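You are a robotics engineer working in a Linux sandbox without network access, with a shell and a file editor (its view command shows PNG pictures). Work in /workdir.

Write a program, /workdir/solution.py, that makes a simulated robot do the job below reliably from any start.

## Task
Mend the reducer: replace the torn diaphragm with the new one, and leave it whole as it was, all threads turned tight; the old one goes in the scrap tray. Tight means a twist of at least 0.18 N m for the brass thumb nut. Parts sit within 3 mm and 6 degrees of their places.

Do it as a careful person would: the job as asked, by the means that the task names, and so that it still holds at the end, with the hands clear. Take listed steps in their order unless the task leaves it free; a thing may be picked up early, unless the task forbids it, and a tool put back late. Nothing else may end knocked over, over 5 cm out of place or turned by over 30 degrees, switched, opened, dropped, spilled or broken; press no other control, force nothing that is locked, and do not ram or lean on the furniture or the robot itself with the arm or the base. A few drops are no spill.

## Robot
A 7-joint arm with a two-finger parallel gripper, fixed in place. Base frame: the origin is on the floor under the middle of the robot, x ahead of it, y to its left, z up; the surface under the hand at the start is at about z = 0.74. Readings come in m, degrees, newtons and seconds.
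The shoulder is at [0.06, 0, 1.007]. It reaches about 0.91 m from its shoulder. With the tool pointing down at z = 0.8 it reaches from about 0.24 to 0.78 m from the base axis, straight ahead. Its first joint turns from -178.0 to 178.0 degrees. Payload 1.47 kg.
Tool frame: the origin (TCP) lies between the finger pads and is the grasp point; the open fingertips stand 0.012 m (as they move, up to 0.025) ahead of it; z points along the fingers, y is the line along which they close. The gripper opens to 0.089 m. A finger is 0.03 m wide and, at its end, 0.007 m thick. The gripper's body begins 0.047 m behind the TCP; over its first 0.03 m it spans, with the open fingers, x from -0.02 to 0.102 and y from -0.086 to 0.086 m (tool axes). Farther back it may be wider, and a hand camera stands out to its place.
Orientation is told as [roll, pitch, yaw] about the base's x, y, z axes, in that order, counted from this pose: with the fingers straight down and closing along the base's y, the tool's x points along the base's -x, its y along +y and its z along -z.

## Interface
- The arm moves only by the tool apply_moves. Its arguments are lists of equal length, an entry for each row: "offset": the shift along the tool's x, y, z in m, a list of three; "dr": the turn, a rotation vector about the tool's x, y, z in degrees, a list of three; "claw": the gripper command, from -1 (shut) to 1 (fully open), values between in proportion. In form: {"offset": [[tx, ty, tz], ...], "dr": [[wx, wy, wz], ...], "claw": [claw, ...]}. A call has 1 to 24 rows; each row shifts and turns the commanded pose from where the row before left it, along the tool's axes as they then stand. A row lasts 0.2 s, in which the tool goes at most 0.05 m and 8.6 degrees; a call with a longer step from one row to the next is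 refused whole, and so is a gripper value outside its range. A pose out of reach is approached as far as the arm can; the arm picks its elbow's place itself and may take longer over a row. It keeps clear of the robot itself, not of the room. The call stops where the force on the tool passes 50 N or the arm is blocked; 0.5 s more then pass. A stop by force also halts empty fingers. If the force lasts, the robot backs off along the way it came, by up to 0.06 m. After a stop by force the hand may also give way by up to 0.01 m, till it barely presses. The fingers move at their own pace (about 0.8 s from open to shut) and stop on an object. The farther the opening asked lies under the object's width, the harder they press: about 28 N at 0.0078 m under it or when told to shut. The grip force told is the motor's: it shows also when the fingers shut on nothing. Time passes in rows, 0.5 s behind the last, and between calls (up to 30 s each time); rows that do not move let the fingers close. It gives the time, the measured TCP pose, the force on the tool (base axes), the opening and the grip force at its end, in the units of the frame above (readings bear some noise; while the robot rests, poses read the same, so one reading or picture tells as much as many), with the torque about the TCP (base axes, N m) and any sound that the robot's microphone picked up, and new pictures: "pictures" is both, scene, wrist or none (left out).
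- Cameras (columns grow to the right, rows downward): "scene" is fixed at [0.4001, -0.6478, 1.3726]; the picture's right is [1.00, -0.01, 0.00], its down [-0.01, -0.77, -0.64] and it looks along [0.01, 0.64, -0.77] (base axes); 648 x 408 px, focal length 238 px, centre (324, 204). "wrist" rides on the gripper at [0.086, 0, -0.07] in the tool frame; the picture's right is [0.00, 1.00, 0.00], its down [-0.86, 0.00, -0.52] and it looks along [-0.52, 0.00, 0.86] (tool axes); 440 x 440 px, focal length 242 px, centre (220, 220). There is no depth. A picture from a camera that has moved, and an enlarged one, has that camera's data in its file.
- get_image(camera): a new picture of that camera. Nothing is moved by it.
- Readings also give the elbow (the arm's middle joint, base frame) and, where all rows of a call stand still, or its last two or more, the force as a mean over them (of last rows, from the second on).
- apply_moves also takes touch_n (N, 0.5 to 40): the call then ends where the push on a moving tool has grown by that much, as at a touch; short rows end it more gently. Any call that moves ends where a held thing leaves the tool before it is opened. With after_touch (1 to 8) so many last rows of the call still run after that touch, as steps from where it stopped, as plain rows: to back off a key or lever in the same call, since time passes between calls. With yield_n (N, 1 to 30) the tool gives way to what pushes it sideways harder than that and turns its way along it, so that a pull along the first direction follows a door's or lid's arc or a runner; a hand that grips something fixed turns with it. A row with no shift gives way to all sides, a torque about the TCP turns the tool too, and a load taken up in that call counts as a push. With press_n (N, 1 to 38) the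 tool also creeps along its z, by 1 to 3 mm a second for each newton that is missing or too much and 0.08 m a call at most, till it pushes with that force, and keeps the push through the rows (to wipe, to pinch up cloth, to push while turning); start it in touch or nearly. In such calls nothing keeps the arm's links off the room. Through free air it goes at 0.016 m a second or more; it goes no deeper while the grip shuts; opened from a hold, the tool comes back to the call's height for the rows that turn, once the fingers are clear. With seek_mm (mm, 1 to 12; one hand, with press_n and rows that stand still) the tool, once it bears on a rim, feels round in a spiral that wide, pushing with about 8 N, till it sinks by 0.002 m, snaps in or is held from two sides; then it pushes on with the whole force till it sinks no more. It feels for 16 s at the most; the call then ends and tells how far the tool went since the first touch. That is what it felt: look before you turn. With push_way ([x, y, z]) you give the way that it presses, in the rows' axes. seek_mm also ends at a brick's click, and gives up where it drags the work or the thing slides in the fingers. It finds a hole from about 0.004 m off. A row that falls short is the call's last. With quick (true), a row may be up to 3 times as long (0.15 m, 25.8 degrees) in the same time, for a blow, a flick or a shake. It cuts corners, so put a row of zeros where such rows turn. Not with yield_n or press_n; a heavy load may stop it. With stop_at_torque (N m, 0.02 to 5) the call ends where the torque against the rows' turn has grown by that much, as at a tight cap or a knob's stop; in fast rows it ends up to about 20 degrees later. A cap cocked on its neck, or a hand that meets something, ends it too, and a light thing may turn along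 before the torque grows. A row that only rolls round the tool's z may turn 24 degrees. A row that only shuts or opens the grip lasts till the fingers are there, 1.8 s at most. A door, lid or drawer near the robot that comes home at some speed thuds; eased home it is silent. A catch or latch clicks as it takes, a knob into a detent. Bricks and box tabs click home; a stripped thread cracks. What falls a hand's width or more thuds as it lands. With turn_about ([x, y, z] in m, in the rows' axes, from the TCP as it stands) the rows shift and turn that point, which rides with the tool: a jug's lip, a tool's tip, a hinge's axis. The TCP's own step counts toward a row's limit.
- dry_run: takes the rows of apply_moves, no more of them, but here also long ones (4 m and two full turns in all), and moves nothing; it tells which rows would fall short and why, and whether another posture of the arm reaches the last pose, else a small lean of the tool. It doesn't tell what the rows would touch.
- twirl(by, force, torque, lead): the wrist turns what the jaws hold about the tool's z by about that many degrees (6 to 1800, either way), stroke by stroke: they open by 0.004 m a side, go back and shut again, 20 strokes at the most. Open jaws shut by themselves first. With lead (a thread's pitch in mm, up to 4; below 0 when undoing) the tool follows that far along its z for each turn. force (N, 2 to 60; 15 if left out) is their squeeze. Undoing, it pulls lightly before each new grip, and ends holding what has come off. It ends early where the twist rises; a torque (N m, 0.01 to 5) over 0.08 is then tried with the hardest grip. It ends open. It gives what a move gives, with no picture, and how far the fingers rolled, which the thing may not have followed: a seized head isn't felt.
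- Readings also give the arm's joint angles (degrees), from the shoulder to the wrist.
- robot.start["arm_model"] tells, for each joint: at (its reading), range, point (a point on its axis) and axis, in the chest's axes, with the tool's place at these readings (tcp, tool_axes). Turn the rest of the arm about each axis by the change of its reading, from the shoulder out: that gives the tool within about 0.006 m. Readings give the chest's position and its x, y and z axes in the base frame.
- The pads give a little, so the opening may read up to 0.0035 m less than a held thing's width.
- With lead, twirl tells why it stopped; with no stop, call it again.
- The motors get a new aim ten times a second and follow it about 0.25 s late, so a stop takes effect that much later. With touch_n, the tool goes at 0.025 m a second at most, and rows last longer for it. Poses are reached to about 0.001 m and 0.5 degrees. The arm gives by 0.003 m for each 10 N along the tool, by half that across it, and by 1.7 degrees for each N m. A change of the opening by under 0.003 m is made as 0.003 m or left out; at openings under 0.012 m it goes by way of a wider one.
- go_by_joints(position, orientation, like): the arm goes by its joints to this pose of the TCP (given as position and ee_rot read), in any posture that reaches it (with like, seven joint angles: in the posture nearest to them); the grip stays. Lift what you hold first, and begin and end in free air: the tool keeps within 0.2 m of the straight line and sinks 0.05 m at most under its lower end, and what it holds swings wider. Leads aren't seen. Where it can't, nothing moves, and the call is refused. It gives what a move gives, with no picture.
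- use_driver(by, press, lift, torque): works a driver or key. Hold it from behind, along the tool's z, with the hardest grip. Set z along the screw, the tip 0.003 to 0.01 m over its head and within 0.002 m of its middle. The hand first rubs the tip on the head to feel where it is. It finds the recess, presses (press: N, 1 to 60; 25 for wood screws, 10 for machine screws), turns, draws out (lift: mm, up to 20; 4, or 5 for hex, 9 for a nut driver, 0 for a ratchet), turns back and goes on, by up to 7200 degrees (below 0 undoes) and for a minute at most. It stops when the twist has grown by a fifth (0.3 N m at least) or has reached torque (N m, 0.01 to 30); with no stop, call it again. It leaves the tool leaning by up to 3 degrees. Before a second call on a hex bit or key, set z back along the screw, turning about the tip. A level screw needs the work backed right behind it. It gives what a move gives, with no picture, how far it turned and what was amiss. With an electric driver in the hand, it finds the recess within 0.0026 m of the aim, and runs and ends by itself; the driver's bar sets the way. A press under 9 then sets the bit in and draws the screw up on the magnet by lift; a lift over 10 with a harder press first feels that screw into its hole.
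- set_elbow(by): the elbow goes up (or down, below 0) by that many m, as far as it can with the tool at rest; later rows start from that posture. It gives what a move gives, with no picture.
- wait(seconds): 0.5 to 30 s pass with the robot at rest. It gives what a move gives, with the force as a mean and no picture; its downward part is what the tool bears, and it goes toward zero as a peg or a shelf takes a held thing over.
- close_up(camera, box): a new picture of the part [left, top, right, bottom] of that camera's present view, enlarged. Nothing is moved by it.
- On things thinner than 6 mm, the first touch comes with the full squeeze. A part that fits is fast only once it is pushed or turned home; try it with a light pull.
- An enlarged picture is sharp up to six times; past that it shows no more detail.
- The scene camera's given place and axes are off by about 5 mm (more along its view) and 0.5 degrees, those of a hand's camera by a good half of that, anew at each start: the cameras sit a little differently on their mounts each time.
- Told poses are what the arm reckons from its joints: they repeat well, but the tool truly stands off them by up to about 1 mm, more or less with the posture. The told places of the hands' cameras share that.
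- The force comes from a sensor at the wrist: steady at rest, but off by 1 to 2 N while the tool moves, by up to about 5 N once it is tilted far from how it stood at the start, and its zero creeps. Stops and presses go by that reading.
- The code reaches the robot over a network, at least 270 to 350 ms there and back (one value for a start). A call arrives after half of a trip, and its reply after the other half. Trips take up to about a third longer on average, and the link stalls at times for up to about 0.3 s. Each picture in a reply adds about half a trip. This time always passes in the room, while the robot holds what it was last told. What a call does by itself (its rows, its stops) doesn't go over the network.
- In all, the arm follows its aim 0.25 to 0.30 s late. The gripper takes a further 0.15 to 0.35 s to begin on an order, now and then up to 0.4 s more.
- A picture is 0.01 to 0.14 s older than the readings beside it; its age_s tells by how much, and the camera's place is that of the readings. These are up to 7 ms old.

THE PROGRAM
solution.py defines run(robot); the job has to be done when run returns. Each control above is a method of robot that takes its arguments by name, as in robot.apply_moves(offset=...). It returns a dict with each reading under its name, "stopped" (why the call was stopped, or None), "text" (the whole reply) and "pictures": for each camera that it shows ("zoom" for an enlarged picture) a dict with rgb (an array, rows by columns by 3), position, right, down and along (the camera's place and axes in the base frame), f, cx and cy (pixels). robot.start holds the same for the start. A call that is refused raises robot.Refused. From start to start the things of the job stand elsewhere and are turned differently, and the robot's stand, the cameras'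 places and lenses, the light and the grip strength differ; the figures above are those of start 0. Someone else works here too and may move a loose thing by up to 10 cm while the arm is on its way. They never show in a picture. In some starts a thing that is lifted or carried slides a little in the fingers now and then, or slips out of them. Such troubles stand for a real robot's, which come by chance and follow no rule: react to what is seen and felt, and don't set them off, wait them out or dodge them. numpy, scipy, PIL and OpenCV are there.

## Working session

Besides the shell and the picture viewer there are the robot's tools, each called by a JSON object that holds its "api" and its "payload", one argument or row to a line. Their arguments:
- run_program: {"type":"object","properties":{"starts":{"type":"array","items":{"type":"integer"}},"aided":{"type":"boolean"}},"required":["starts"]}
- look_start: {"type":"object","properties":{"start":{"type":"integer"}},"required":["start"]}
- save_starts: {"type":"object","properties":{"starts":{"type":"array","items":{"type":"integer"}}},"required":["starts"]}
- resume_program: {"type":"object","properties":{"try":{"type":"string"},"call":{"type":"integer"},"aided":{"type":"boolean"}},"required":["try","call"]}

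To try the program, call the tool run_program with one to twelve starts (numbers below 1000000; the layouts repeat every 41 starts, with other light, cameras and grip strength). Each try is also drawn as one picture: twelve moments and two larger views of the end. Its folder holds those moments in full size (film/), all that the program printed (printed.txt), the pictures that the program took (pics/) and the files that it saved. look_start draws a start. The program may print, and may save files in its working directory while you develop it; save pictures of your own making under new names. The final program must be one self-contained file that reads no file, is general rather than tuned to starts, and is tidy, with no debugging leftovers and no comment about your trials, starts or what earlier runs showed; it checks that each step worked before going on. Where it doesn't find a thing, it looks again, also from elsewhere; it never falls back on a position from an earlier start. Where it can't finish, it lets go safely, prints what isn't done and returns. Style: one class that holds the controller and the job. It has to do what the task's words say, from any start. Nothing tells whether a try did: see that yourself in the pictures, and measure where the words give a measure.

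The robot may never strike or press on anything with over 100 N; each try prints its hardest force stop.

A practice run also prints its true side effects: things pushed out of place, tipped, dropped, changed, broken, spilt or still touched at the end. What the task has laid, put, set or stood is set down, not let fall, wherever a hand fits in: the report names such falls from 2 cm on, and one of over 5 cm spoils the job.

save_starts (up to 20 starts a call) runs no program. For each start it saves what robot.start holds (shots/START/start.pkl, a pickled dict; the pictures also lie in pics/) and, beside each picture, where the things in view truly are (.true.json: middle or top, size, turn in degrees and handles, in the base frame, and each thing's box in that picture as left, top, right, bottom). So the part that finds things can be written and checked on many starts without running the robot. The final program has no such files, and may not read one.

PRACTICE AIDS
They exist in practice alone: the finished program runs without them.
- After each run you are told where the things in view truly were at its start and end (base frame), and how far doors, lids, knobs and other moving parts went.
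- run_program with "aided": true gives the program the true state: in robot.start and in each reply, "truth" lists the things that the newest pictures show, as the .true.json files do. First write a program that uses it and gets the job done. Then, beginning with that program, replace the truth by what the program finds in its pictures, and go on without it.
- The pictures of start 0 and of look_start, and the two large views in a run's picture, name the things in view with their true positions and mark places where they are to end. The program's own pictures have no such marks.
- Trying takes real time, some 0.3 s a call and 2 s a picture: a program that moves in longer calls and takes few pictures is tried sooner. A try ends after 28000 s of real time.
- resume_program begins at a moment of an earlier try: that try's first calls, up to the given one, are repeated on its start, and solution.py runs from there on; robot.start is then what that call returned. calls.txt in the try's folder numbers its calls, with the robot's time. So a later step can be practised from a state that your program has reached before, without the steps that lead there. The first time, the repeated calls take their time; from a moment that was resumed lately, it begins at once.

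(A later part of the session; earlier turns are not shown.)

```bash
cd /workdir && cat src/e_vision.py src/g_find.py
```

```text
    # ---------------------------------------------------------------- pictures

    def make_view(self, picture, on_hand=True):
        """A picture with its camera, corrected for the camera's true seat and colour cast."""
        axes = np.array([picture["right"], picture["down"], picture["along"]], float)
        view = Record(
            rgb=cv2.GaussianBlur(np.asarray(picture["rgb"], np.float32), (0, 0), 0.9),
            told=(np.array(picture["position"], float), axes, picture["f"]),
            centre=np.array([picture["cx"], picture["cy"]]) - 0.5,
            tool=self.tool if on_hand else None, opening=self.opening,
            load=self.held and (self.held.shape, self.tool @ self.in_hand))
        self.seat_camera(view, self.mount if on_hand else np.zeros(7))
        if on_hand:
            view.rgb *= self.white_balance
        return view

    @staticmethod
    def seat_camera(view, mount):
        """Apply the camera's errors to a view: a shift, a turn and a change of focal length."""
        eye, axes, f = view.told
        view.eye = eye + axes.T @ mount[:3]
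        view.axes = Rotation.from_rotvec(mount[3:6]).as_matrix() @ axes
        view.f = f * (1 + mount[6])

    def look(self, point=None, radius=0.0):
        """A wrist picture: the whole view, or enlarged to this radius round a point."""
        if point is not None:
            whole, camera = self.robot.start["pictures"]["wrist"], self.tool @ self.camera_in_tool
            lens = Record(told=(camera[:3, 3], camera[:3, :3].T, whole["f"]), centre=(whole["cx"], whole["cy"]))
            self.seat_camera(lens, self.mount)
            size = len(whole["rgb"])
            half = int(max(size / 12 + 1, radius * lens.f / max(0.03, (point - lens.eye) @ lens.axes[2])))
            if half < 0.45 * size:
                x, y = (int(c) for c in np.clip(self.project(lens, point), half, size - half))
                reply = self.robot.close_up(camera="wrist", box=[x - half, y - half, x + half, y + half])
                return self.make_view(reply["pictures"]["zoom"])
        return self.make_view(self.robot.get_image(camera="wrist")["pictures"]["wrist"])

    @staticmethod
    def project(view, points):
        seen = (np.asarray(points) - view.eye) @ view.axes.T
        return view.centre + view.f * seen[..., :2] / np.maximum(seen[..., 2:], 1e-3)

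    @staticmethod
    def sample(image, pixels):
        """Image values at a two-dimensional array of pixel positions."""
        pixels = np.asarray(pixels, np.float32)
        return cv2.remap(image, pixels[..., 0], pixels[..., 1], cv2.INTER_LINEAR,
                         borderMode=cv2.BORDER_REPLICATE)

    def in_sight(self, view, points, shape=None):
        """Which points (of this shape) are in the picture and not hidden by the gripper or its load."""
        pixels = self.project(view, points)
        seen = np.all((pixels > 2) & (pixels < np.array(view.rgb.shape[1::-1]) - 3), axis=-1)
        if view.tool is None:
            return seen
        if view.load and view.load[0] is not shape:
            to_load = np.linalg.inv(view.load[1])
            seen &= ~self.hidden(view.load[0], self.apply(to_load, points), self.apply(to_load, view.eye), 0.0015)
        to_tool = np.linalg.inv(view.tool)
        eye = self.apply(to_tool, view.eye)
        rays = self.apply(to_tool, points) - eye + 1e-9
        for corner, opposite in self.finger_boxes(view.opening) + [((-0.05, -0.2, -0.2), (0.042, 0.2, -0.058))]:
            a, b = (np.array(corner) - eye) / rays, (np.array(opposite) - eye) / rays
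            enter, leave = np.minimum(a, b).max(axis=-1), np.maximum(a, b).min(axis=-1)
            seen &= ~((enter < leave) & (enter < 1) & (leave > 0))
        return seen

    @staticmethod
    def tint(rgb, colour, bench=USUAL_BRIGHTNESS):
        """How well each pixel has this colour, from 0 to 1; bench is the bench's brightness."""
        r, g, b = np.moveaxis(rgb + 6, -1, 0)
        warm, yellow = (r - g) / (r + g), (g - b) / (g + b)
        light = rgb.mean(axis=-1) / bench

        def ramp(value, low, high):
            return np.clip((value - low) / (high - low), 0, 1)

        grey = ramp(np.hypot(warm, yellow), 0.2, 0.12)
        return {
            "brass": lambda: ramp(yellow, 0.1, 0.24) * ramp(warm, -0.02, 0.02) * ramp(warm - yellow, 0.05, -0.05),
            "red": lambda: ramp(warm, 0.2, 0.36) * ramp(yellow, 0.3, 0.2),
            "brown": lambda: ramp(warm, 0.06, 0.12) * ramp(warm, 0.36, 0.3) * ramp(yellow, 0.2, 0.12),
            "blue": lambda: ramp((b - r) / (b + r), 0.12, 0.24),
            "white": lambda: grey * ramp(light, 1.1, 1.3),
            "black": lambda: grey * ramp(light, 0.9, 0.72),
        }[colour]().astype(np.float32)

    @staticmethod
    def balance(colours):
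        """The gains that turn the commonest of these colours grey."""
        level = np.log(colours + 1)
        return np.exp(np.median(level.mean(axis=1, keepdims=True) - level, axis=0))

    def plan_view(self, view, centre, half, cell):
        """The picture laid out on the level plane through centre: points, colours, what is seen."""
        steps = np.arange(-round(half / cell), round(half / cell) + 1) * cell
        x, y = np.meshgrid(steps, steps)
        points = np.stack([x, y, np.zeros_like(x)], axis=-1) + centre
        return points, self.sample(view.rgb, self.project(view, points)), self.in_sight(view, points)

    @staticmethod
    def ring_mean(values, seen, inner, outer):
        """The mean of the seen values in a ring (radii in cells) round each cell."""
        steps = np.arange(-int(outer), int(outer) + 1)
        distance = np.hypot(*np.meshgrid(steps, steps))
        ring = ((distance >= inner) & (distance <= outer)).astype(np.float32)
        total, count = (cv2.filter2D(np.float32(layer), -1, ring, borderType=cv2.BORDER_CONSTANT)
                        for layer in (values * seen, seen))
        return total / np.maximum(count, 0.6 * ring.sum())

    def spot_score(self, plan, seen, colours, radius):
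        """How much each cell looks like the middle of a lone patch of these colours and this radius (in cells)."""
        bench = np.median(plan[seen]) if seen.any() else USUAL_BRIGHTNESS
        patch = np.max([self.tint(plan, colour, bench) for colour in colours], axis=0)
        return self.ring_mean(patch, seen, 0.4 * radius, radius) - self.ring_mean(patch, seen, 1.6 * radius, 2 * radius)

    @staticmethod
    def peaks(score, points, least, spacing, count):
        """The best places of a score map, kept apart by spacing, as (score, point)."""
        score, found = score.copy(), []
        while len(found) < count and score.max() > least:
            best = np.unravel_index(score.argmax(), score.shape)
            found.append((float(score[best]), points[best]))
            score[np.linalg.norm(points - points[best], axis=-1) < spacing] = -np.inf
        return found

    # ---------------------------------------------------------------- outline fitting

    def outline(self, shape, pose, view):
        """The visible edge points of a shape and their tangents, in the shape's own frame."""
        eye = self.apply(np.linalg.inv(pose), view.eye)
        points, tangents = [], []

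        def add_rim(x, y, radius, height, facing):
            outward = self.circle(int(np.clip(radius * 5000, 32, 110)))
            rim = (x, y, height) + radius * outward
            keep = facing * np.sum((eye - rim) * outward, axis=1) >= 0
            if radius > 0.03 or x or y:
                for stud in np.array(STUDS) / STUD_CIRCLE:
                    along, across = rim[:, :2] @ stud, rim[:, :2] @ (-stud[1], stud[0])
                    keep &= ~((along > 0.04) & (along < 0.055) & (abs(across) < 0.0105))
            points.append(rim[keep])
            tangents.append(np.cross(UP, outward[keep]))

        for x, y, radius, bottom, top in shape.solids:
            for height, end_seen in ((top, eye[2] > top), (bottom, eye[2] < bottom)):
                only_outer = shape.blot or top - bottom < 0.0025
                add_rim(x, y, radius, height, (-1 if only_outer else 0) if end_seen else 1)
            distance = np.hypot(eye[0] - x, eye[1] - y)
            if top - bottom > 0.008 and distance > 1.2 * radius:
                heights = np.arange(bottom + 0.001, top, 0.0015)
                for side in (-1, 1):
                    angle = np.arctan2(eye[1] - y, eye[0] - x) + side * np.arccos(radius / distance)
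                    foot = (x + radius * np.cos(angle), y + radius * np.sin(angle), 0)
                    points.append(foot + np.outer(heights, UP))
                    tangents.append(np.tile(UP, (len(heights), 1)))
        for x, y, radius, height in shape.bores:
            add_rim(x, y, radius, height if eye[2] > height else 0.0, 0)
        points, tangents = np.concatenate(points), np.concatenate(tangents)
        keep = self.in_sight(view, self.apply(pose, points), shape) & ~self.hidden(shape, points, eye)
        return points[keep], tangents[keep]

    @staticmethod
    def hidden(shape, points, eye, margin=-0.0003):
        """Which points the shape's solids, grown by margin, hide from the eye (shape's frame)."""
        rays = eye - points + 1e-9
        covered = np.zeros(points.shape[:-1], bool)
        for x, y, radius, bottom, top in shape.solids + shape.bulk:
            a = (bottom - margin - points[..., 2]) / rays[..., 2]
            b = (top + margin - points[..., 2]) / rays[..., 2]
            enter, leave = np.maximum(np.minimum(a, b), 0), np.maximum(a, b)
            offset, level = points[..., :2] - (x, y), rays[..., :2]
            nearest = np.clip(-np.sum(offset * level, axis=-1) / np.sum(level ** 2, axis=-1), enter, leave)
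            miss = np.linalg.norm(offset + nearest[..., None] * level, axis=-1)
            covered |= (leave > enter) & (miss < radius + margin)
        return covered

    def edge_image(self, view, part, pose):
        """The image in which a part's edges are sought."""
        image = np.sqrt(view.rgb + 4) * 22
        if not part.shape.blot:
            return image
        if part.colour == "brass":
            image[:] = 80
        size = 2 * int(0.003 * view.f / np.linalg.norm(pose[:3, 3] - view.eye)) + 1
        patch = cv2.morphologyEx(self.tint(view.rgb, "brass"), cv2.MORPH_CLOSE,
                                 cv2.getStructuringElement(cv2.MORPH_ELLIPSE, (size, size)))
        return image * (1 - cv2.GaussianBlur(patch, (0, 0), 1.2)[..., None])

    def edge_pixels(self, view, pose, points, tangents):
        """Where edge points fall in the picture, and the edges' normals there."""
        pixels = self.project(view, self.apply(pose, points))
        along = self.project(view, self.apply(pose, points + 1e-4 * tangents)) - pixels
        along /= np.linalg.norm(along, axis=1, keepdims=True) + 1e-12
        return pixels, along[:, ::-1] * (1, -1)

    def match(self, view, image, part, guesses, reach, level):
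        """Slide each guessed outline over the picture; the best matches as (score, pose).

        A match keeps its height if level is set, and otherwise its distance from the camera.
        """
        scale = view.f / ((guesses[0][:3, 3] - view.eye) @ view.axes[2])
        stride = max(1.0, 0.0005 * scale, reach * scale / 30)
        smooth = cv2.GaussianBlur(image, (0, 0), 0.7 * stride)
        dx, dy = (cv2.Sobel(smooth, cv2.CV_32F, *order) / 8 for order in ((1, 0), (0, 1)))
        xx, yy, xy = (dx * dx).sum(axis=2), (dy * dy).sum(axis=2), (dx * dy).sum(axis=2)
        field = np.dstack([xx - yy, 2 * xy]) / (xx + yy + np.float32(30 / stride))[..., None]
        steps = np.arange(-round(reach * scale / stride), round(reach * scale / stride) + 1) * stride
        shifts = np.stack(np.meshgrid(steps, steps), axis=-1).reshape(-1, 2)
        found = []
        for guess in guesses:
            points, tangents = self.outline(part.shape, guess, view)
            if len(points) < 25:
                continue
            pixels, normals = self.edge_pixels(view, guess, points[::2], tangents[::2])
            doubled = np.column_stack([normals[:, 0] ** 2 - normals[:, 1] ** 2, 2 * normals.prod(axis=1)])
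            values = self.sample(field, np.float32(shifts)[:, None] + np.float32(pixels))
            scores = values.reshape(len(shifts), -1) @ np.float32(doubled).ravel() / len(pixels)
            middle = self.apply(guess, points.mean(axis=0))
            pixel = self.project(view, middle) + shifts[scores.argmax()]
            ray = view.axes.T @ np.append((pixel - view.centre) / view.f, 1)
            kept = UP if level else view.axes[2]
            moved = view.eye + ray * ((middle - view.eye) @ kept) / (ray @ kept)
            found.append((float(scores.max()), self.pose(moved - middle) @ guess))
        return sorted(found, key=lambda entry: -entry[0])

    def nearest_edges(self, image, pixels, normals, span):
        """For each point, the distance along its normal to the best edge, and that edge's weight."""
        steps = np.arange(-np.ceil(span) - 1, np.ceil(span) + 1.1, 0.5)
        across = normals[:, ::-1] * (1, -1)
        profile = sum(self.sample(image, (pixels + side * across)[:, None] + steps[:, None] * normals[:, None])
                      for side in (-1.5, 0, 1.5)) / 3
        slope = np.linalg.norm(profile[:, 2:] - profile[:, :-2], axis=2)
        left, middle, right = slope[:, :-2], slope[:, 1:-1], slope[:, 2:]
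        merit = np.sqrt(middle) * (middle >= left) * (middle > right) * np.exp(-(steps[2:-2] / span) ** 2)
        best = (np.arange(len(pixels)), merit.argmax(axis=1))
        bend = np.minimum(left[best] - 2 * middle[best] + right[best], -1e-6)
        distance = steps[2:-2][best[1]] + np.clip(0.25 * (left[best] - right[best]) / bend, -0.5, 0.5)
        return distance, np.clip((middle[best] - 1.5) / 4, 0, 1) * (merit[best] > 0)

    def refine(self, views, images, part, start, frame, slack):
        """Fit a part's pose to the edges near start; returns it with the least share of edges found.

        slack tells how far the pose may shift along and turn about the axes of frame. The part's
        apparent size may give a little too, since blur and glare shift its edges, and so may the
        place of an earlier view, since the arm's errors change with its posture.
        """
        pivot = self.apply(start, UP * part.shape.band)
        units, change = np.append(slack, 0.0002 / part.shape.radius), np.zeros(9)

        def moved(by, sized=True):
            by = by * units
            size = np.diag([1 + sized * by[6]] * 3 + [1])
            return self.pose(pivot + frame @ by[:3], frame @ by[3:6]) @ size @ self.pose(-pivot) @ start

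        for span in (0.003, 0.0022) * (slack is TUMBLED) + (0.0016, 0.0012, 0.0009, 0.0007, 0.0006, 0.0006):
            pose, nudged, terms = moved(change[:7]), [moved(change[:7] + 0.01 * unit) for unit in np.eye(7)], []
            for view, image in zip(views, images):
                scale, drift = view.f / ((pivot - view.eye) @ view.axes[2]), 0.0003 * (view is not views[-1])
                points, tangents = self.outline(part.shape, pose, view)
                if len(points) < 25:
                    return start, 0.0
                pixels, normals = self.edge_pixels(view, pose, points, tangents)
                distance, weight = self.nearest_edges(image, pixels + drift * scale * change[7:], normals,
                                                      max(1.5, span * scale))
                shifts = [self.project(view, self.apply(other, points)) - pixels for other in nudged]
                slopes = np.column_stack([np.sum(shifts * normals, axis=2).T / 0.01 / scale, drift * normals])
                terms.append((distance / scale, weight, slopes))
            distance, weight, slopes = (np.concatenate(column) for column in zip(*terms))
            step = np.zeros(9)
            for _ in range(4):
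                trust = slopes.T * weight / (1 + ((distance - slopes @ step) / (0.4 * span)) ** 2) / 0.0008 ** 2
                step = np.linalg.solve(trust @ slopes + np.eye(9), trust @ distance - change)
            change += step
        shares = [np.mean(weight * (abs(distance - slopes @ step) < 0.0004)) for distance, weight, slopes in terms]
        return moved(change[:7], sized=False), float(min(shares))

    def fit(self, views, part, guesses, reach, slack, frame=None):
        """The pose near one of the guesses that suits the views best, and its share of edges."""
        if not guesses:
            return None, 0.0
        images = [self.edge_image(view, part, guesses[0]) for view in views]
        starts = self.match(views[-1], images[-1], part, guesses, reach, level=frame is None)
        fits = [self.refine(views, images, part, start, np.eye(3) if frame is None else frame, slack)
                for _, start in starts[:10 if slack is TUMBLED else 4]]
        return max(fits, key=lambda entry: entry[1], default=(guesses[0], 0.0))

    # ---------------------------------------------------------------- the workplace

    def reducer_candidates(self, view):
        """Places within reach that look like the reducer's blue plate, best if the tray is near."""
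        points, colours, seen = self.plan_view(view, np.append(self.shoulder[:2], self.bench), 0.95, MAP_CELL)
        distance = self.gaps(points, self.shoulder)
        within = (distance > 0.35) & (distance < 0.8)
        if not np.any(seen & within):
            return []
        colours *= self.balance(colours[seen & within])
        plate, beside, tray = (
            self.ring_mean(self.tint(colours, colour), seen, inner / MAP_CELL, outer / MAP_CELL)
            for colour, inner, outer in (("blue", 0.045, 0.09), ("blue", 0.115, 0.16), ("brass", 0.12, 0.3)))
        score = (np.minimum(plate, 1.2 - plate) - 2 * beside) * np.clip(tray / 0.05, 0.3, 1) * within
        return self.peaks(score, points, 0.04, 0.15, 2)

    def face(self, bearing):
        """Take the working posture: hand down, its camera on the far side."""
        self.take_posture(self.hand(self.apply(self.pose(self.shoulder, UP * bearing), (0.42, 0, 0.07)), bearing))

    def reducer_places(self):
        """Where to look for the reducer: by the scene camera, then by sweeping the bench."""
        ahead = self.outward(self.tool[:3, 3])
        for _, point in self.reducer_candidates(self.make_view(self.robot.start["pictures"]["scene"], False)):
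            if abs(self.wrap(self.outward(point) - ahead)) < 110:
                yield point
        for bearing in ahead + np.array([0, 35, 70, -35, -70]):
            self.face(bearing)
            self.travel(self.vantage(self.apply(self.pose(UP * self.bench, UP * bearing), (0.65, 0, 0)), 0.4))
            yield from (point for _, point in self.reducer_candidates(self.look()))

    def find_reducer(self):
        for point in self.reducer_places():
            self.face(self.outward(point))
            for lean in (20, 38):  # Glare may hide a nut from one direction.
                self.travel(self.vantage(point, 0.36, lean=lean))
                self.white_balance[:] = 1
                _, colours, seen = self.plan_view(self.look(), point, 0.25, MAP_CELL)
                self.white_balance = self.balance(colours[seen])
                self.base = self.nut_triangle(self.look(point + UP * 0.07, 0.13), point)
                if self.base is not None and self.calibrate():
                    return
        raise Trouble("the reducer was not found")

    def nut_triangle(self, view, near):
        """The reducer's pose from the heads of its three nuts, or None."""
        cell, nut = 0.001, SHAPES["nut"]
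        points, colours, seen = self.plan_view(view, near + UP * (NUT_HEIGHT + nut.height), 0.13, cell)
        heads = [point for _, point in self.peaks(self.spot_score(colours, seen, ["brass"], nut.radius / cell),
                                                  points, 0.3, 0.02, 6)]
        for three in combinations(heads, 3):
            centre = np.mean(three, axis=0)
            if all(abs(self.gap(head, centre) - STUD_CIRCLE) < 0.005 for head in three):
                yaw = np.angle(sum(complex(*(head - centre)[:2]) ** 3 for head in three), deg=True) / 3
                outward = self.outward(centre)
                return self.pose(np.append(centre[:2], self.bench), UP * (outward + self.wrap(yaw - outward, 120)))
        return None

    def calibrate(self):
        """Find the reducer's exact pose and the camera's errors from views of the nuts from all round."""
        head = self.altered(SHAPES["nut"], solids=SHAPES["nut"].solids[:1])
        tops = np.array([(x, y, NUT_HEIGHT + head.height) for x, y in STUDS])
        middle, sightings = self.apply(self.base, tops.mean(axis=0)), []
        for turn, lean, distance in ((0, 25, 0.28), (0, 30, 0.17), (55, 8, 0.2), (120, 0, 0.19), (0, 0, 0.16),
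                                     (-120, 0, 0.19), (-55, 8, 0.2)):
            self.travel(self.vantage(middle, distance, self.outward(middle) + turn, lean))
            view = self.look(middle, 0.09)
            for top in tops:
                guess = self.base @ self.pose(top - UP * head.height)
                pose, share = self.fit([view], Record(kind="nut", shape=head), [guess], 0.012, STANDING)
                if share > 0.2:
                    sightings.append((view, top, self.project(view, self.apply(pose, UP * head.height))))
        spread = np.array([0.004, 0.004, 0.006, 0.006, 0.006, 0.006, 0.02, 0.02, 0.02, 0.001, 5.0])

        def placed(values):
            return self.pose(values[7:10]) @ self.base @ self.pose(turn=UP * values[10])

        def misses(values):
            result = []
            for view, top, pixel in sightings:
                self.seat_camera(view, values[:7])
                point = self.apply(placed(values), top)
                result.extend((self.project(view, point) - pixel) * np.linalg.norm(point - view.eye) / view.f)
            return np.append(np.divide(result, 0.0003), values / spread)

        if len(sightings) < 12:
            return False
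        solution = least_squares(misses, np.zeros(11), x_scale=spread, loss="soft_l1", f_scale=1.5)
        if np.median(abs(solution.fun)) > 2:
            return False
        self.mount, self.base = solution.x[:7], placed(solution.x)
        self.bench = self.base[2, 3]
        return True

    def map_bench(self, view):
        """Record which of the bench that this view shows is bare."""
        self.ground, colours, seen = self.plan_view(view, self.base[:3, 3], 0.45, MAP_CELL)
        if self.bare is None:
            self.bare = np.zeros_like(seen)
        seen = cv2.erode(np.uint8(seen), np.ones((5, 5))) > 0
        level = np.log(colours + 10)
        contrast = cv2.morphologyEx(level, cv2.MORPH_GRADIENT, np.ones((3, 3))).max(axis=-1)
        smooth = cv2.GaussianBlur(level, (0, 0), 0.8)
        green, yellow = smooth @ (-0.5, 1, -0.5), smooth @ (1, 0, -1)
        self.bare[seen] = ((abs(green) < 0.04) & (abs(yellow) < 0.3) & (contrast < 0.25))[seen]
        self.room = cv2.distanceTransform(np.uint8(self.bare), cv2.DIST_L2, 5) * MAP_CELL

    def survey_bench(self):
        outward = self.pose(self.base[:3, 3], UP * self.outward(self.base[:3, 3]))
        for ahead in (0.06, -0.16):
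            self.travel(self.vantage(self.apply(outward, (ahead, 0, 0)), 0.38))
            view = self.look()
            self.map_bench(view)
            self.tray = self.tray_in(view) if self.tray is None else self.tray

    def free_place(self, part):
        """A bare place for a part between the robot and the reducer, with room for the hand."""
        room = self.room.copy()
        for other in self.parts:
            for pose in (other.pose, other.place):
                if other is not part and pose is not None:
                    room = np.minimum(room, self.gaps(self.ground, pose[:3, 3]) - other.shape.radius)
        room -= part.shape.radius
        wanted = 0.02 if part.shape.radius > 0.05 else 0.04
        from_reducer, from_robot = self.gaps(self.ground, self.base[:3, 3]), self.gaps(self.ground, self.shoulder)
        allowed = (room > 0.55 * wanted) & (from_robot > 0.32) & (from_robot < 0.62)
        allowed &= (from_reducer > 0.2) & (from_reducer < 0.345 - part.shape.radius)
        if not allowed.any():
            if part.place is None:
                raise Trouble(f"there is no room to put the {part.name} down")
            return part.place
        cost = from_reducer + 0.2 * from_robot + 5 * np.maximum(wanted - room, 0)
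        return self.pose(self.ground[allowed][cost[allowed].argmin()])

    def tray_in(self, view):
        """The pose of the scrap tray's floor if the view shows its whole rim, else None."""
        cell = 0.002
        points, colours, seen = self.plan_view(view, self.base[:3, 3] + UP * TRAY_HEIGHT, 0.5, cell)
        yellow = np.uint8((self.tint(colours, "brass") > 0.5) & seen)
        yellow = cv2.morphologyEx(yellow, cv2.MORPH_OPEN, np.ones((3, 3)))
        for contour in cv2.findContours(yellow, cv2.RETR_EXTERNAL, cv2.CHAIN_APPROX_SIMPLE)[0]:
            middle, sides, yaw = cv2.minAreaRect(contour)
            if all(abs(side * cell - TRAY_SIDE) < 0.02 for side in sides):
                position = points[0, 0] + np.append(np.multiply(middle, cell), TRAY_FLOOR - TRAY_HEIGHT)
                return self.pose(position, UP * yaw)
        return None

    def search_points(self, last_pose):
        """Where to aim the camera in search of a thing: its last place first, then all round the reducer."""
        outward = self.pose(self.base[:3, 3], UP * self.outward(self.base[:3, 3]))
        points = list(self.apply(outward, [(x, y, 0) for x in (0.05, -0.2) for y in (0.2, 0, -0.2)]))
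        if last_pose is None:
            return points
        last = np.append(last_pose[:2, 3], self.bench)
        return [last] + sorted(points, key=lambda point: self.gap(point, last))

    def find_tray(self):
        for point in self.search_points(self.tray):
            for _ in range(3):
                self.travel(self.vantage(point, 0.36))
                tray = self.tray_in(self.look())
                if tray is None:
                    break
                self.tray = tray
                if self.gap(tray[:3, 3], point) < 0.03:
                    return
                point = tray[:3, 3]
        raise Trouble("the scrap tray was not found")
```

```bash
cd /workdir && cat src/i_parts.py src/k_handle.py
```

```text
    # ---------------------------------------------------------------- finding parts

    def add_part(self, name, kind, colour, home, lead=0.0, under=None):
        """A part of the job. Its home is on the part under it, over pins that begin lead above that."""
        home = self.base @ self.pose(home)
        part = Record(name=name, kind=kind, shape=SHAPES[kind], colour=colour, home=home, lead=lead, under=under,
                      pose=home, place=None, astray=False, grip_opening=0.0, blocked=[])
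        self.parts.append(part)
        return part

    def on_stack(self, part):
        return self.gap(part.pose[:3, 3], self.base[:3, 3]) < 0.03

    def middle(self, part, pose=None):
        return self.apply(part.pose if pose is None else pose, UP * part.shape.height / 2)

    @staticmethod
    def colours(part):
        return [part.colour] + ["brass"] * (part.kind == "seat with spring")

    def has_colour(self, views, part, pose):
        """Whether the part's silhouette stands out by its colour in one of the views; another may show only glare."""
        shape, to_part = part.shape, np.linalg.inv(pose)
        steps = np.linspace(-1, 1, 50) * (np.hypot(shape.radius, shape.height / 2) + 0.006)
        for view in views:
            grid = self.middle(part, pose) + np.stack(np.meshgrid(steps, steps), axis=-1) @ view.axes[:2]
            beyond, eye = self.apply(to_part, 2 * grid - view.eye), self.apply(to_part, view.eye)
            inside, rim, near = (self.hidden(shape, beyond, eye, margin) & self.in_sight(view, grid, shape)
                                 for margin in (-0.0005, 0.0015, 0.005))
            if inside.any() and (around := near & ~rim).any():
                rgb = self.sample(view.rgb, self.project(view, grid))
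                bench = max(np.median(rgb[around]), USUAL_BRIGHTNESS)
                patch = np.max([self.tint(rgb, colour, bench) for colour in self.colours(part)], axis=0)
                if patch[inside].mean() - 0.5 * patch[around].mean() > 0.3:
                    return True
        return False

    def lowest(self, part, pose):
        return self.cylinders(part.shape, pose)[:, 3].min()

    def others(self, part):
        """The other parts whose places are known."""
        return [other for other in self.parts if other.name != part.name and other.pose is not None and not other.astray]

    def is_taken(self, part, pose):
        """Whether another part is where a small part in this pose would be, so that it was mistaken for it."""
        x, y, radius, _, top = np.transpose([self.cylinders(other.shape, other.pose)[0] for other in self.others(part)])
        over = self.gaps(np.column_stack([x, y]), self.middle(part, pose)) < radius + 0.002
        return not part.shape.period and np.any(over & (top > self.lowest(part, pose) + 0.003))

    def measure(self, part, lean):
        """Locate a part that stands near its last pose, from above and aslant. Returns the grasp, or None."""
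        shape = part.shape
        self.travel(self.vantage(self.middle(part), 0.2), FULL_OPENING)
        views = [self.look(self.middle(part), shape.radius + 0.03)]
        turns = range(-60, 60, 3) if shape.period else [0]
        guesses = [self.slid(self.upright(part.pose, turn), views[0].eye, rise) for turn in turns for rise in (-0.01, 0, 0.01)]
        pose, share = self.fit(views, part, guesses, 0.015, STANDING)
        if share < LEAST_SHARE:
            return None
        last, part.pose = part.pose, pose
        grasp = self.approach(part, lean)
        views.append(self.look(self.middle(part), shape.radius + 0.02))
        guesses = [self.slid(part.pose, views[0].eye, rise) for rise in np.arange(-0.012, 0.016, 0.0015)]
        pose, share = self.settle(views, part, *self.fit(views, part, guesses, 0.001, LOOSE))
        if share < shape.sure or not self.has_colour(views, part, pose) or self.is_taken(part, pose):
            part.pose = last
            return None
        part.pose = pose
        better = self.choose_grasp(part, pose, lean)
        return better if better[:3, 1] @ grasp[:3, 1] > 0.99 else self.approach(part, lean)

    def settle(self, views, part, pose, share):
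        """A fitted pose and its share, made upright if its tilt is within the error of the fit."""
        if share and self.tilt(pose) < (1.5 if part.shape.period else 5):
            return self.fit(views, part, [self.upright(pose)], 0, STANDING)
        return pose, share

    def behind(self, view, point):
        """The point of the bench that a view shows behind this one."""
        return self.slid(self.pose(point), view.eye, self.bench - point[2])[:3, 3]

    def candidates(self, view, part):
        """Points of the bench, within reach, before which the view shows a patch like the part; likeliest first."""
        radius, cell = part.shape.solids[0][2], 0.002
        points, plan, seen = self.plan_view(view, self.base[:3, 3], 0.5, cell)
        score = self.spot_score(plan, seen, self.colours(part), 1.1 * radius / cell)
        from_robot = self.gaps(points, self.shoulder)
        score *= (from_robot > 0.24) & (from_robot < 0.85) & (self.gaps(points, self.base[:3, 3]) < 0.46)
        if "brass" in self.colours(part) and self.tray is not None:
            over_tray = self.apply(np.linalg.inv(self.tray), points + (view.eye - points) * 0.06)
            score *= abs(over_tray[..., :2]).max(axis=-1) > TRAY_SIDE / 2
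        for other in self.others(part):
            if not self.on_stack(other):
                score *= self.gaps(points, self.behind(view, self.middle(other))) > 0.02
        found = self.peaks(score, points, 0.12, 1.5 * radius, 12)
        if part.pose is not None:
            found.sort(key=lambda entry: self.gap(entry[1], part.pose[:3, 3]) / 0.3 - entry[0])
        return [point for _, point in found]

    def tumbles(self, view, part, point):
        """The poses on the line of sight to a point of the bench that match best, however the part lies."""
        shape = part.shape
        turns = [np.zeros(3)]
        for tilt in np.arange(22.5, 160, 22.5) if shape.topples else range(9, TOPPLED, 9):
            turns += list(tilt * self.circle(int(np.ceil(28 * np.sin(np.radians(tilt))))))
        highest = 0.115 if self.gap(point, self.base[:3, 3]) < 0.16 else 0.04
        spots = [self.slid(self.pose(point), view.eye, rise)
                 for rise in np.arange(0.002, highest, 0.012 if shape.period else 0.02)]
        centred = self.pose(-UP * np.mean(shape.solids[0][3:]))
        guesses = [spot @ self.pose(turn=turn) @ centred for spot in spots for turn in turns]
        image = self.edge_image(view, part, spots[0])
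        return [pose for _, pose in self.match(view, image, part, guesses, 0.4 * shape.radius + 0.006, True)[:24]]

    def core(self, part):
        """The part without what is off its axis, and with its brass as a patch: it is found so in any pose."""
        shape = part.shape
        solids, bores = ([ring for ring in rings if ring[:2] == (0, 0)] for rings in (shape.solids, shape.bores))
        blot = shape.blot or part.colour == "brass"
        return self.altered(part, shape=self.altered(shape, solids=solids, bores=[] if blot else bores, blot=blot))

    def resolve(self, views, part, point):
        """The pose and share of a part that lies anyhow before a point of the bench, from two views."""
        shape, core = part.shape, self.core(part)
        guesses = [self.slid(pose, views[0].eye, rise)
                   for pose in self.tumbles(views[0], core, point) for rise in np.arange(-0.018, 0.019, 0.006)]
        pose, _ = self.fit(views, core, guesses, 0.002, TUMBLED)
        if pose is None:
            return None, 0.0
        yaw = self.bearing((self.base if part.pose is None else part.pose)[:3, 0]) - self.bearing(pose[:3, 0])
        guesses = [pose @ self.pose(turn=UP * (yaw + turn)) for turn in (range(-60, 60, 2) if shape.period else [0])]
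        if shape.topples:
            centre = UP * np.mean(shape.solids[0][3:])
            ends = [self.turned(self.pose(), centre, (flip, 0, 0)) for flip in (0, 180)]
            guesses = [pose @ end @ self.turned(self.pose(), centre, tip)
                       for end in ends for tip in [np.zeros(3), *15 * self.circle(6)]]
        guesses = [guess for guess in guesses if self.lowest(part, guess) > self.bench - 0.005
                   and (part.kind != "spring" or self.tilt(guess) <= 90)]
        return self.settle(views, part, *self.fit(views, part, guesses, 0.001, LOOSE))

    def examine(self, part, point):
        """The pose of the part if it lies, in whatever way, in line with a point of the bench; else None."""
        shape, core = part.shape, self.core(part)
        view = self.look(point, 1.3 * shape.radius + 0.035)
        pose, share = self.fit([view], core, self.tumbles(view, core, point), 0.001, TUMBLED)
        if share < 0.9 * LEAST_SHARE or not self.has_colour([view], part, pose):
            return None
        centre = self.apply(pose, UP * np.mean(shape.solids[0][3:]))
        away = self.gap(centre, self.base[:3, 3])
        above = self.vantage(centre + UP * 0.02, 0.22 if away < 0.3 else 0.36)  # Tall things may stand far out.
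        side = above[:3, 1] @ (centre - self.base[:3, 3]) * (1 if away < 0.15 else -1)
        aside = above[:3, 1] * np.copysign(0.13, side)
        views = []
        for tool in (above, self.pose(aside) @ above):
            self.travel(tool)
            views.append(self.look(centre, shape.radius + 0.04))
        pose, share = self.resolve(views, part, self.behind(views[0], centre))
        if share < shape.sure or not self.has_colour(views, part, pose) or self.is_taken(part, pose):
            return None
        return self.raised(pose, max(0.0, self.bench - self.lowest(part, pose)))

    def locate(self, part, lean=0.0):
        """Find a part wherever it is. Returns the pose to grip it in, with the open hand over it."""
        stands = part.pose is not None and not part.astray and self.tilt(part.pose) < 8
        if stands and (grasp := self.measure(part, lean)) is not None:
            return grasp
        for aim in self.search_points(part.pose):
            lookout = self.vantage(aim, 0.33)
            self.travel(lookout, FULL_OPENING)
            view = self.look()
            self.map_bench(view)
            kinds = [part.kind] + ["seat"] * (part.kind == "seat with spring")
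            for point, kind in product(self.candidates(view, part)[:6], kinds):
                if self.gap(self.tool[:3, 3], lookout[:3, 3]) > 0.01:
                    self.travel(lookout)
                pose = self.examine(self.altered(part, kind=kind, shape=SHAPES[kind]), point)
                if pose is not None:
                    part.kind, part.shape, part.pose, part.astray = kind, SHAPES[kind], pose, False
                    return self.approach(part, lean)
        raise Setback(f"the {part.name} was not found")

    def sits_at(self, part, pose, within=0.0022):
        miss = part.pose[:3, 3] - pose[:3, 3]
        return np.hypot(*miss[:2]) < within and abs(miss[2]) < min(within, 0.004) and self.tilt(part.pose) < 3

    # ---------------------------------------------------------------- handling parts

    def grasp_pose(self, part, pose, heading, lean):
        """The tool pose that has the pads on the band of a part in this pose."""
        shape, angle = part.shape, np.radians(lean)
        band = self.apply(pose, UP * shape.band)
        tool = self.hand(band, heading, lean)
        if self.tilt(pose) < TOPPLED:
            tool = self.turned(tool, band, self.turn_between(UP, pose[:3, 2]))
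            depth = shape.band - shape.tips
        else:
            depth = min(band[2] - self.lowest(part, pose) - 0.002, 0.015)
        slope = abs(np.sin(angle)) + 1e-9
        aside = np.clip(PAD_HALF_WIDTH - depth / slope, 0, 0.01)  # Leaning pads reach deepest with one corner.
        back = TIP_AHEAD + ((PAD_HALF_WIDTH - aside) * slope - depth) / np.cos(angle)
        return tool @ self.pose((np.copysign(aside, lean), 0, -back))

    def choose_grasp(self, part, pose, lean):
        """The best grasp of a part in this pose, leaning so much or more.

        A part that has fallen over is best gripped leaning away from its top, so that it can be turned
        far. Where things are in the way, the hand may lean otherwise or grip with the edge of its pads.
        """
        headings, options = self.outward(pose[:3, 3]) + np.arange(-90, 91, 15), []
        if self.tilt(pose) > TOPPLED:
            lean, on_side = 0, self.tilt(pose) < 180 - TOPPLED
            if on_side:
                headings = self.bearing(pose[:3, 2]) + np.array([0, 180])
            options = [(more / 5 - 6, heading, LEAST_LEAN + more)
                       for heading in headings[:1 if on_side else None] for more in (0, 5, 10, 15)]
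        for heading in headings:
            for more in range(0, 46, 2):
                if self.within_reach(self.grasp_pose(part, pose, heading, lean + more)):
                    options.append((more / 10, heading, lean + more))
                    options += [(3 + abs(extra) / 10, heading, lean + more + extra) for extra in (12, 24, 36, -12, -24)]
                    break
        best, lowest = None, np.inf
        for (cost, heading, lean), offset in product(options, (0, -0.01, 0.01)):
            grasp = self.grasp_pose(part, pose, heading, lean)
            grasp[:3, 3] += offset * np.cross(UP, grasp[:3, 1])
            beyond_tips = self.apply(np.linalg.inv(grasp) @ pose, UP * part.shape.band)[2] - TIP_AHEAD
            cost += 300 * abs(offset) + 20000 * max(0.0, beyond_tips - 0.0005)
            cost += 20 * sum(np.allclose(grasp, other, atol=0.2) for other in part.blocked)
            if cost < lowest and (cost := cost + self.strain(grasp, part)) < lowest:
                best, lowest = grasp, cost
        if best is None:
            raise Setback(f"the {part.name} is out of reach")
        return best

    def approach(self, part, lean):
        """Bring the open hand over a part. Returns the grasp that it is lined up for."""
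        grasp = self.choose_grasp(part, part.pose, lean)
        way = part.pose[:3, 2] if self.tilt(part.pose) < TOPPLED else 1.3 * UP
        try:
            self.travel(self.pose(way * (part.shape.height - part.shape.tips + 0.015)) @ grasp,
                        part.shape.width + FINGER_PLAY)
        except Setback:
            part.blocked.append(grasp)
            raise
        return grasp

    def facing(self, target):
        """The held part's target, turned as suits the wrist best where the part's symmetry allows."""
        turn = self.outward(target[:3, 3]) - self.heading(self.tool_for(target))
        if period := self.held.shape.period:
            turn = period * round(turn / period)
        return self.turned(target, target[:3, 3], UP * turn)

    def tool_for(self, target, height=0.0):
        """The tool pose that brings the held part to this height over target."""
        return self.raised(target, height) @ np.linalg.inv(self.in_hand)

    def height_over(self, target):
        return (self.tool @ self.in_hand)[2, 3] - target[2, 3]

    def grip(self, part):
        self.set_opening(part.grip_opening)
        if not -0.0058 < self.opening - part.shape.width < 0.002:
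            self.set_opening(max(self.opening, part.shape.width) + FINGER_PLAY)
            part.astray = True
            part.blocked.append(self.tool)
            raise Setback(f"the fingers missed the {part.name}")
        in_hand = np.linalg.inv(self.tool) @ part.pose
        band, axis = self.apply(in_hand, UP * part.shape.band), in_hand[:3, 2]
        self.in_hand = self.pose((0, -band[1], 0)) @ self.turned(in_hand, band, self.turn_between(axis, axis * (1, 0, 1)))
        self.held, part.blocked = part, []

    def release(self, play=FINGER_PLAY):
        part, self.held = self.held, None
        part.pose = self.tool @ self.in_hand
        self.set_opening(part.shape.width + play)

    def easing(self, rest):
        """The shift that gives way to a sideways push on the hand, rest being the force without it."""
        push = (self.force - rest) * (1, 1, 0)
        return self.pose(np.clip(push * SIDE_GIVE, -0.001, 0.001) * (np.linalg.norm(push) > 0.8))

    def reach_down(self, part, grasp):
        """Lower the open fingers round a part, giving up if they meet anything short of its band."""
        if not self.move(grasp, 0.004, touch_n=4):
            short = self.tool[2, 3] - grasp[2, 3]
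            self.move(self.raised(self.tool, 0.001))
            if short > max(0.002, part.shape.band - part.shape.tips - 0.002):
                part.blocked.append(grasp)
                raise Setback(f"something is in the way of the {part.name}")

    def pick(self, part, grasp):
        """Grip a part from where locate left the hand, and ease it clear of the reducer."""
        self.reach_down(part, grasp)
        rest = self.force
        self.grip(part)
        if self.gap(part.pose[:3, 3], self.base[:3, 3]) > 0.1:
            return
        self.feel()
        for stage in range(4):
            self.move(self.raised(self.easing(rest) @ self.tool, 0.004), 0.001, rest=True)
            if rest[2] - self.force[2] > 16:
                self.release()
                raise Setback(f"the {part.name} is stuck")
            if part.kind == "cover" and stage < 2:
                self.note(self.robot.wait(seconds=6))  # A diaphragm that clings to the cover sinks back.
        if (clear := self.hover(self.tool))[2, 3] > self.tool[2, 3]:
            self.move(clear, 0.008)

    def check_grip(self):
        """See how the part sits in the fingers: it may have slid or swung, and rubber is squashed."""
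        part, expected = self.held, self.tool @ self.in_hand
        band, across = self.apply(expected, UP * part.shape.band), self.tool[:3, 1]
        view = self.look(self.middle(part, expected), part.shape.radius + 0.02)
        swings = range(-36, 37, 3) if part.shape.topples else range(-15, 16, 3)
        guesses = [self.turned(expected, band, across * swing) for swing in swings]
        squashes = self.opening / part.shape.width + np.arange(-1, 3) * 0.02 if part.kind == "diaphragm" else [1]
        best = LEAST_SHARE
        for squash in squashes:
            squeeze = self.tool @ np.diag([1, squash, 1, 1]) @ np.linalg.inv(self.tool)
            pose, share = self.fit([view], part, list(squeeze @ guesses), 0.008, PINCHED, self.tool[:3, :3])
            if share > best:
                found = np.linalg.inv(squeeze @ self.tool) @ pose
                turn = Rotation.align_vectors(found[:3, :3].T, np.eye(3))[0].as_rotvec(degrees=True)
                best, self.in_hand = share, self.pose(found[:3, 3], turn)

    def lower(self, target):
        """Lower the held part till it bears, at about the target. Returns how far above that it stopped."""
        rest = self.force
        for _ in range(30):
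            left, push = self.height_over(target), self.force - rest
            if push[2] > 1.5 + min(1.5 * np.hypot(*push[:2]), 5) or left < -0.003:
                break
            stage = 0.002 if push[2] > 0.8 else np.clip(left + 0.001, 0.0015, 0.003)
            self.move(self.raised(self.easing(rest) @ self.tool, -stage), 0.001, rest=True)
        return self.height_over(target)

    def set_down(self, target):
        """Lower the held part at target till it or a fingertip touches, and let go."""
        def grounded():
            tool = self.tool_for(target)
            return self.raised(tool, np.clip(self.intrusions(tool, self.held, 0).max(), -0.012, 0.012))

        self.carry(self.raised(grounded(), 0.014))
        self.check_grip()
        if not LEAST_LEAN - 3 < self.lean(self.tool_for(target)) < MOST_LEAN + 3:
            target = self.tool @ self.in_hand
            target = self.raised(target, self.bench - self.lowest(self.held, target))
        if self.move(self.raised(grounded(), 0.006), 0.004, touch_n=4):
            self.move(self.raised(self.tool, -0.009), 0.001, touch_n=3)
        if self.tool[2, 3] > grounded()[2, 3] + 0.007:
            raise Setback(f"something is in the way under the {self.held.name}")
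        self.release()

    def choose_place(self, part):
        """Look for a bare place for a part, or for the tray if it is scrap."""
        if part is self.scrap:
            self.find_tray()
            part.place = self.tray
            return
        for _ in range(3):
            aim = self.free_place(part)[:3, 3]
            self.travel(self.vantage(aim, 0.3, lean=10), None if self.held else FULL_OPENING)
            self.map_bench(self.look())
            part.place = self.free_place(part)
            if self.gap(part.place[:3, 3], aim) < 0.05:
                return

    def park(self):
        """Put the held part in its place: standing, turned as it was, or else nearer to standing than before."""
        part, axis = self.held, self.in_hand[:3, 2]
        lean = self.wrap(self.bearing((-axis[2], axis[0])) - 30) + 30
        if part is self.scrap:
            self.set_down(self.amid_tray())
        elif LEAST_LEAN < lean < 35:
            self.set_down(self.facing(part.place @ self.pose(turn=UP * self.bearing(part.pose[:3, 0]))))
        else:
            self.set_down(self.righted(lean))

    def amid_tray(self):
        """The pose of the held part that keeps it farthest from the tray's walls."""
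        turn = self.outward(self.tray[:3, 3]) - self.heading(self.tool)
        target = self.upright(self.tool @ self.in_hand, turn)
        x, y, radius, _, _ = self.cylinders(self.held.shape, np.linalg.inv(self.tray) @ target).T
        middle = [((line - radius).min() + (line + radius).max()) / 2 for line in (x, y)]
        target[:3, 3] -= self.tray[:3, :2] @ middle + UP * (target[2, 3] - self.tray[2, 3])
        return target

    def righted(self, lean):
        """The pose on its place for a held part that would stand with the hand at this lean.

        If the hand cannot lean nearly so far, the part goes on its side, turned for a better grasp.
        """
        part, point = self.held, self.held.place[:3, 3]
        stands = LEAST_LEAN - 20 < lean < MOST_LEAN + 20
        lean = np.clip(lean if stands else lean - np.copysign(90, lean), LEAST_LEAN, MOST_LEAN)
        options = []
        for turn in range(-90, 91, 30):
            target = self.hand(point, self.outward(point) + turn, lean) @ self.in_hand
            bottom = self.lowest(part, target)
            target[:3, 3] += point - np.append(self.apply(target, UP * part.shape.band)[:2], bottom)
            cost = self.strain(self.tool_for(target), part)
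            if not stands:
                cost += self.strain(self.grasp_pose(part, target, self.bearing(target[:3, 2]), LEAST_LEAN), part)
            options.append((cost, target))
        return min(options, key=lambda option: option[0])[1]

    def insert(self):
        """Slide the held part down its pins to its home."""
        part, home = self.held, self.facing(self.held.home)
        self.carry(self.tool_for(home, part.lead + 0.012))
        self.check_grip()
        if not self.reaches(self.tool_for(home, part.lead + 0.012)):
            raise Setback(f"the {part.name} has swung in the fingers")
        self.move(self.tool_for(home, self.height_over(home) - 0.002))
        self.move(self.tool_for(home, part.lead + 0.006), 0.004, touch_n=5)
        for shift in FEELERS[:1 if part.grip_opening else None]:
            self.check_grip()
            self.move(self.tool_for(home @ self.pose(shift), part.lead + 0.002), 0.002, rest=True)
            left = self.lower(home)
            if left < 0.004 or part.grip_opening:
                self.release()
                return
            self.move(self.raised(self.tool, max(part.lead - left, 0) + 0.007), 0.002)
        raise Setback(f"the {part.name} does not go into its place")
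```

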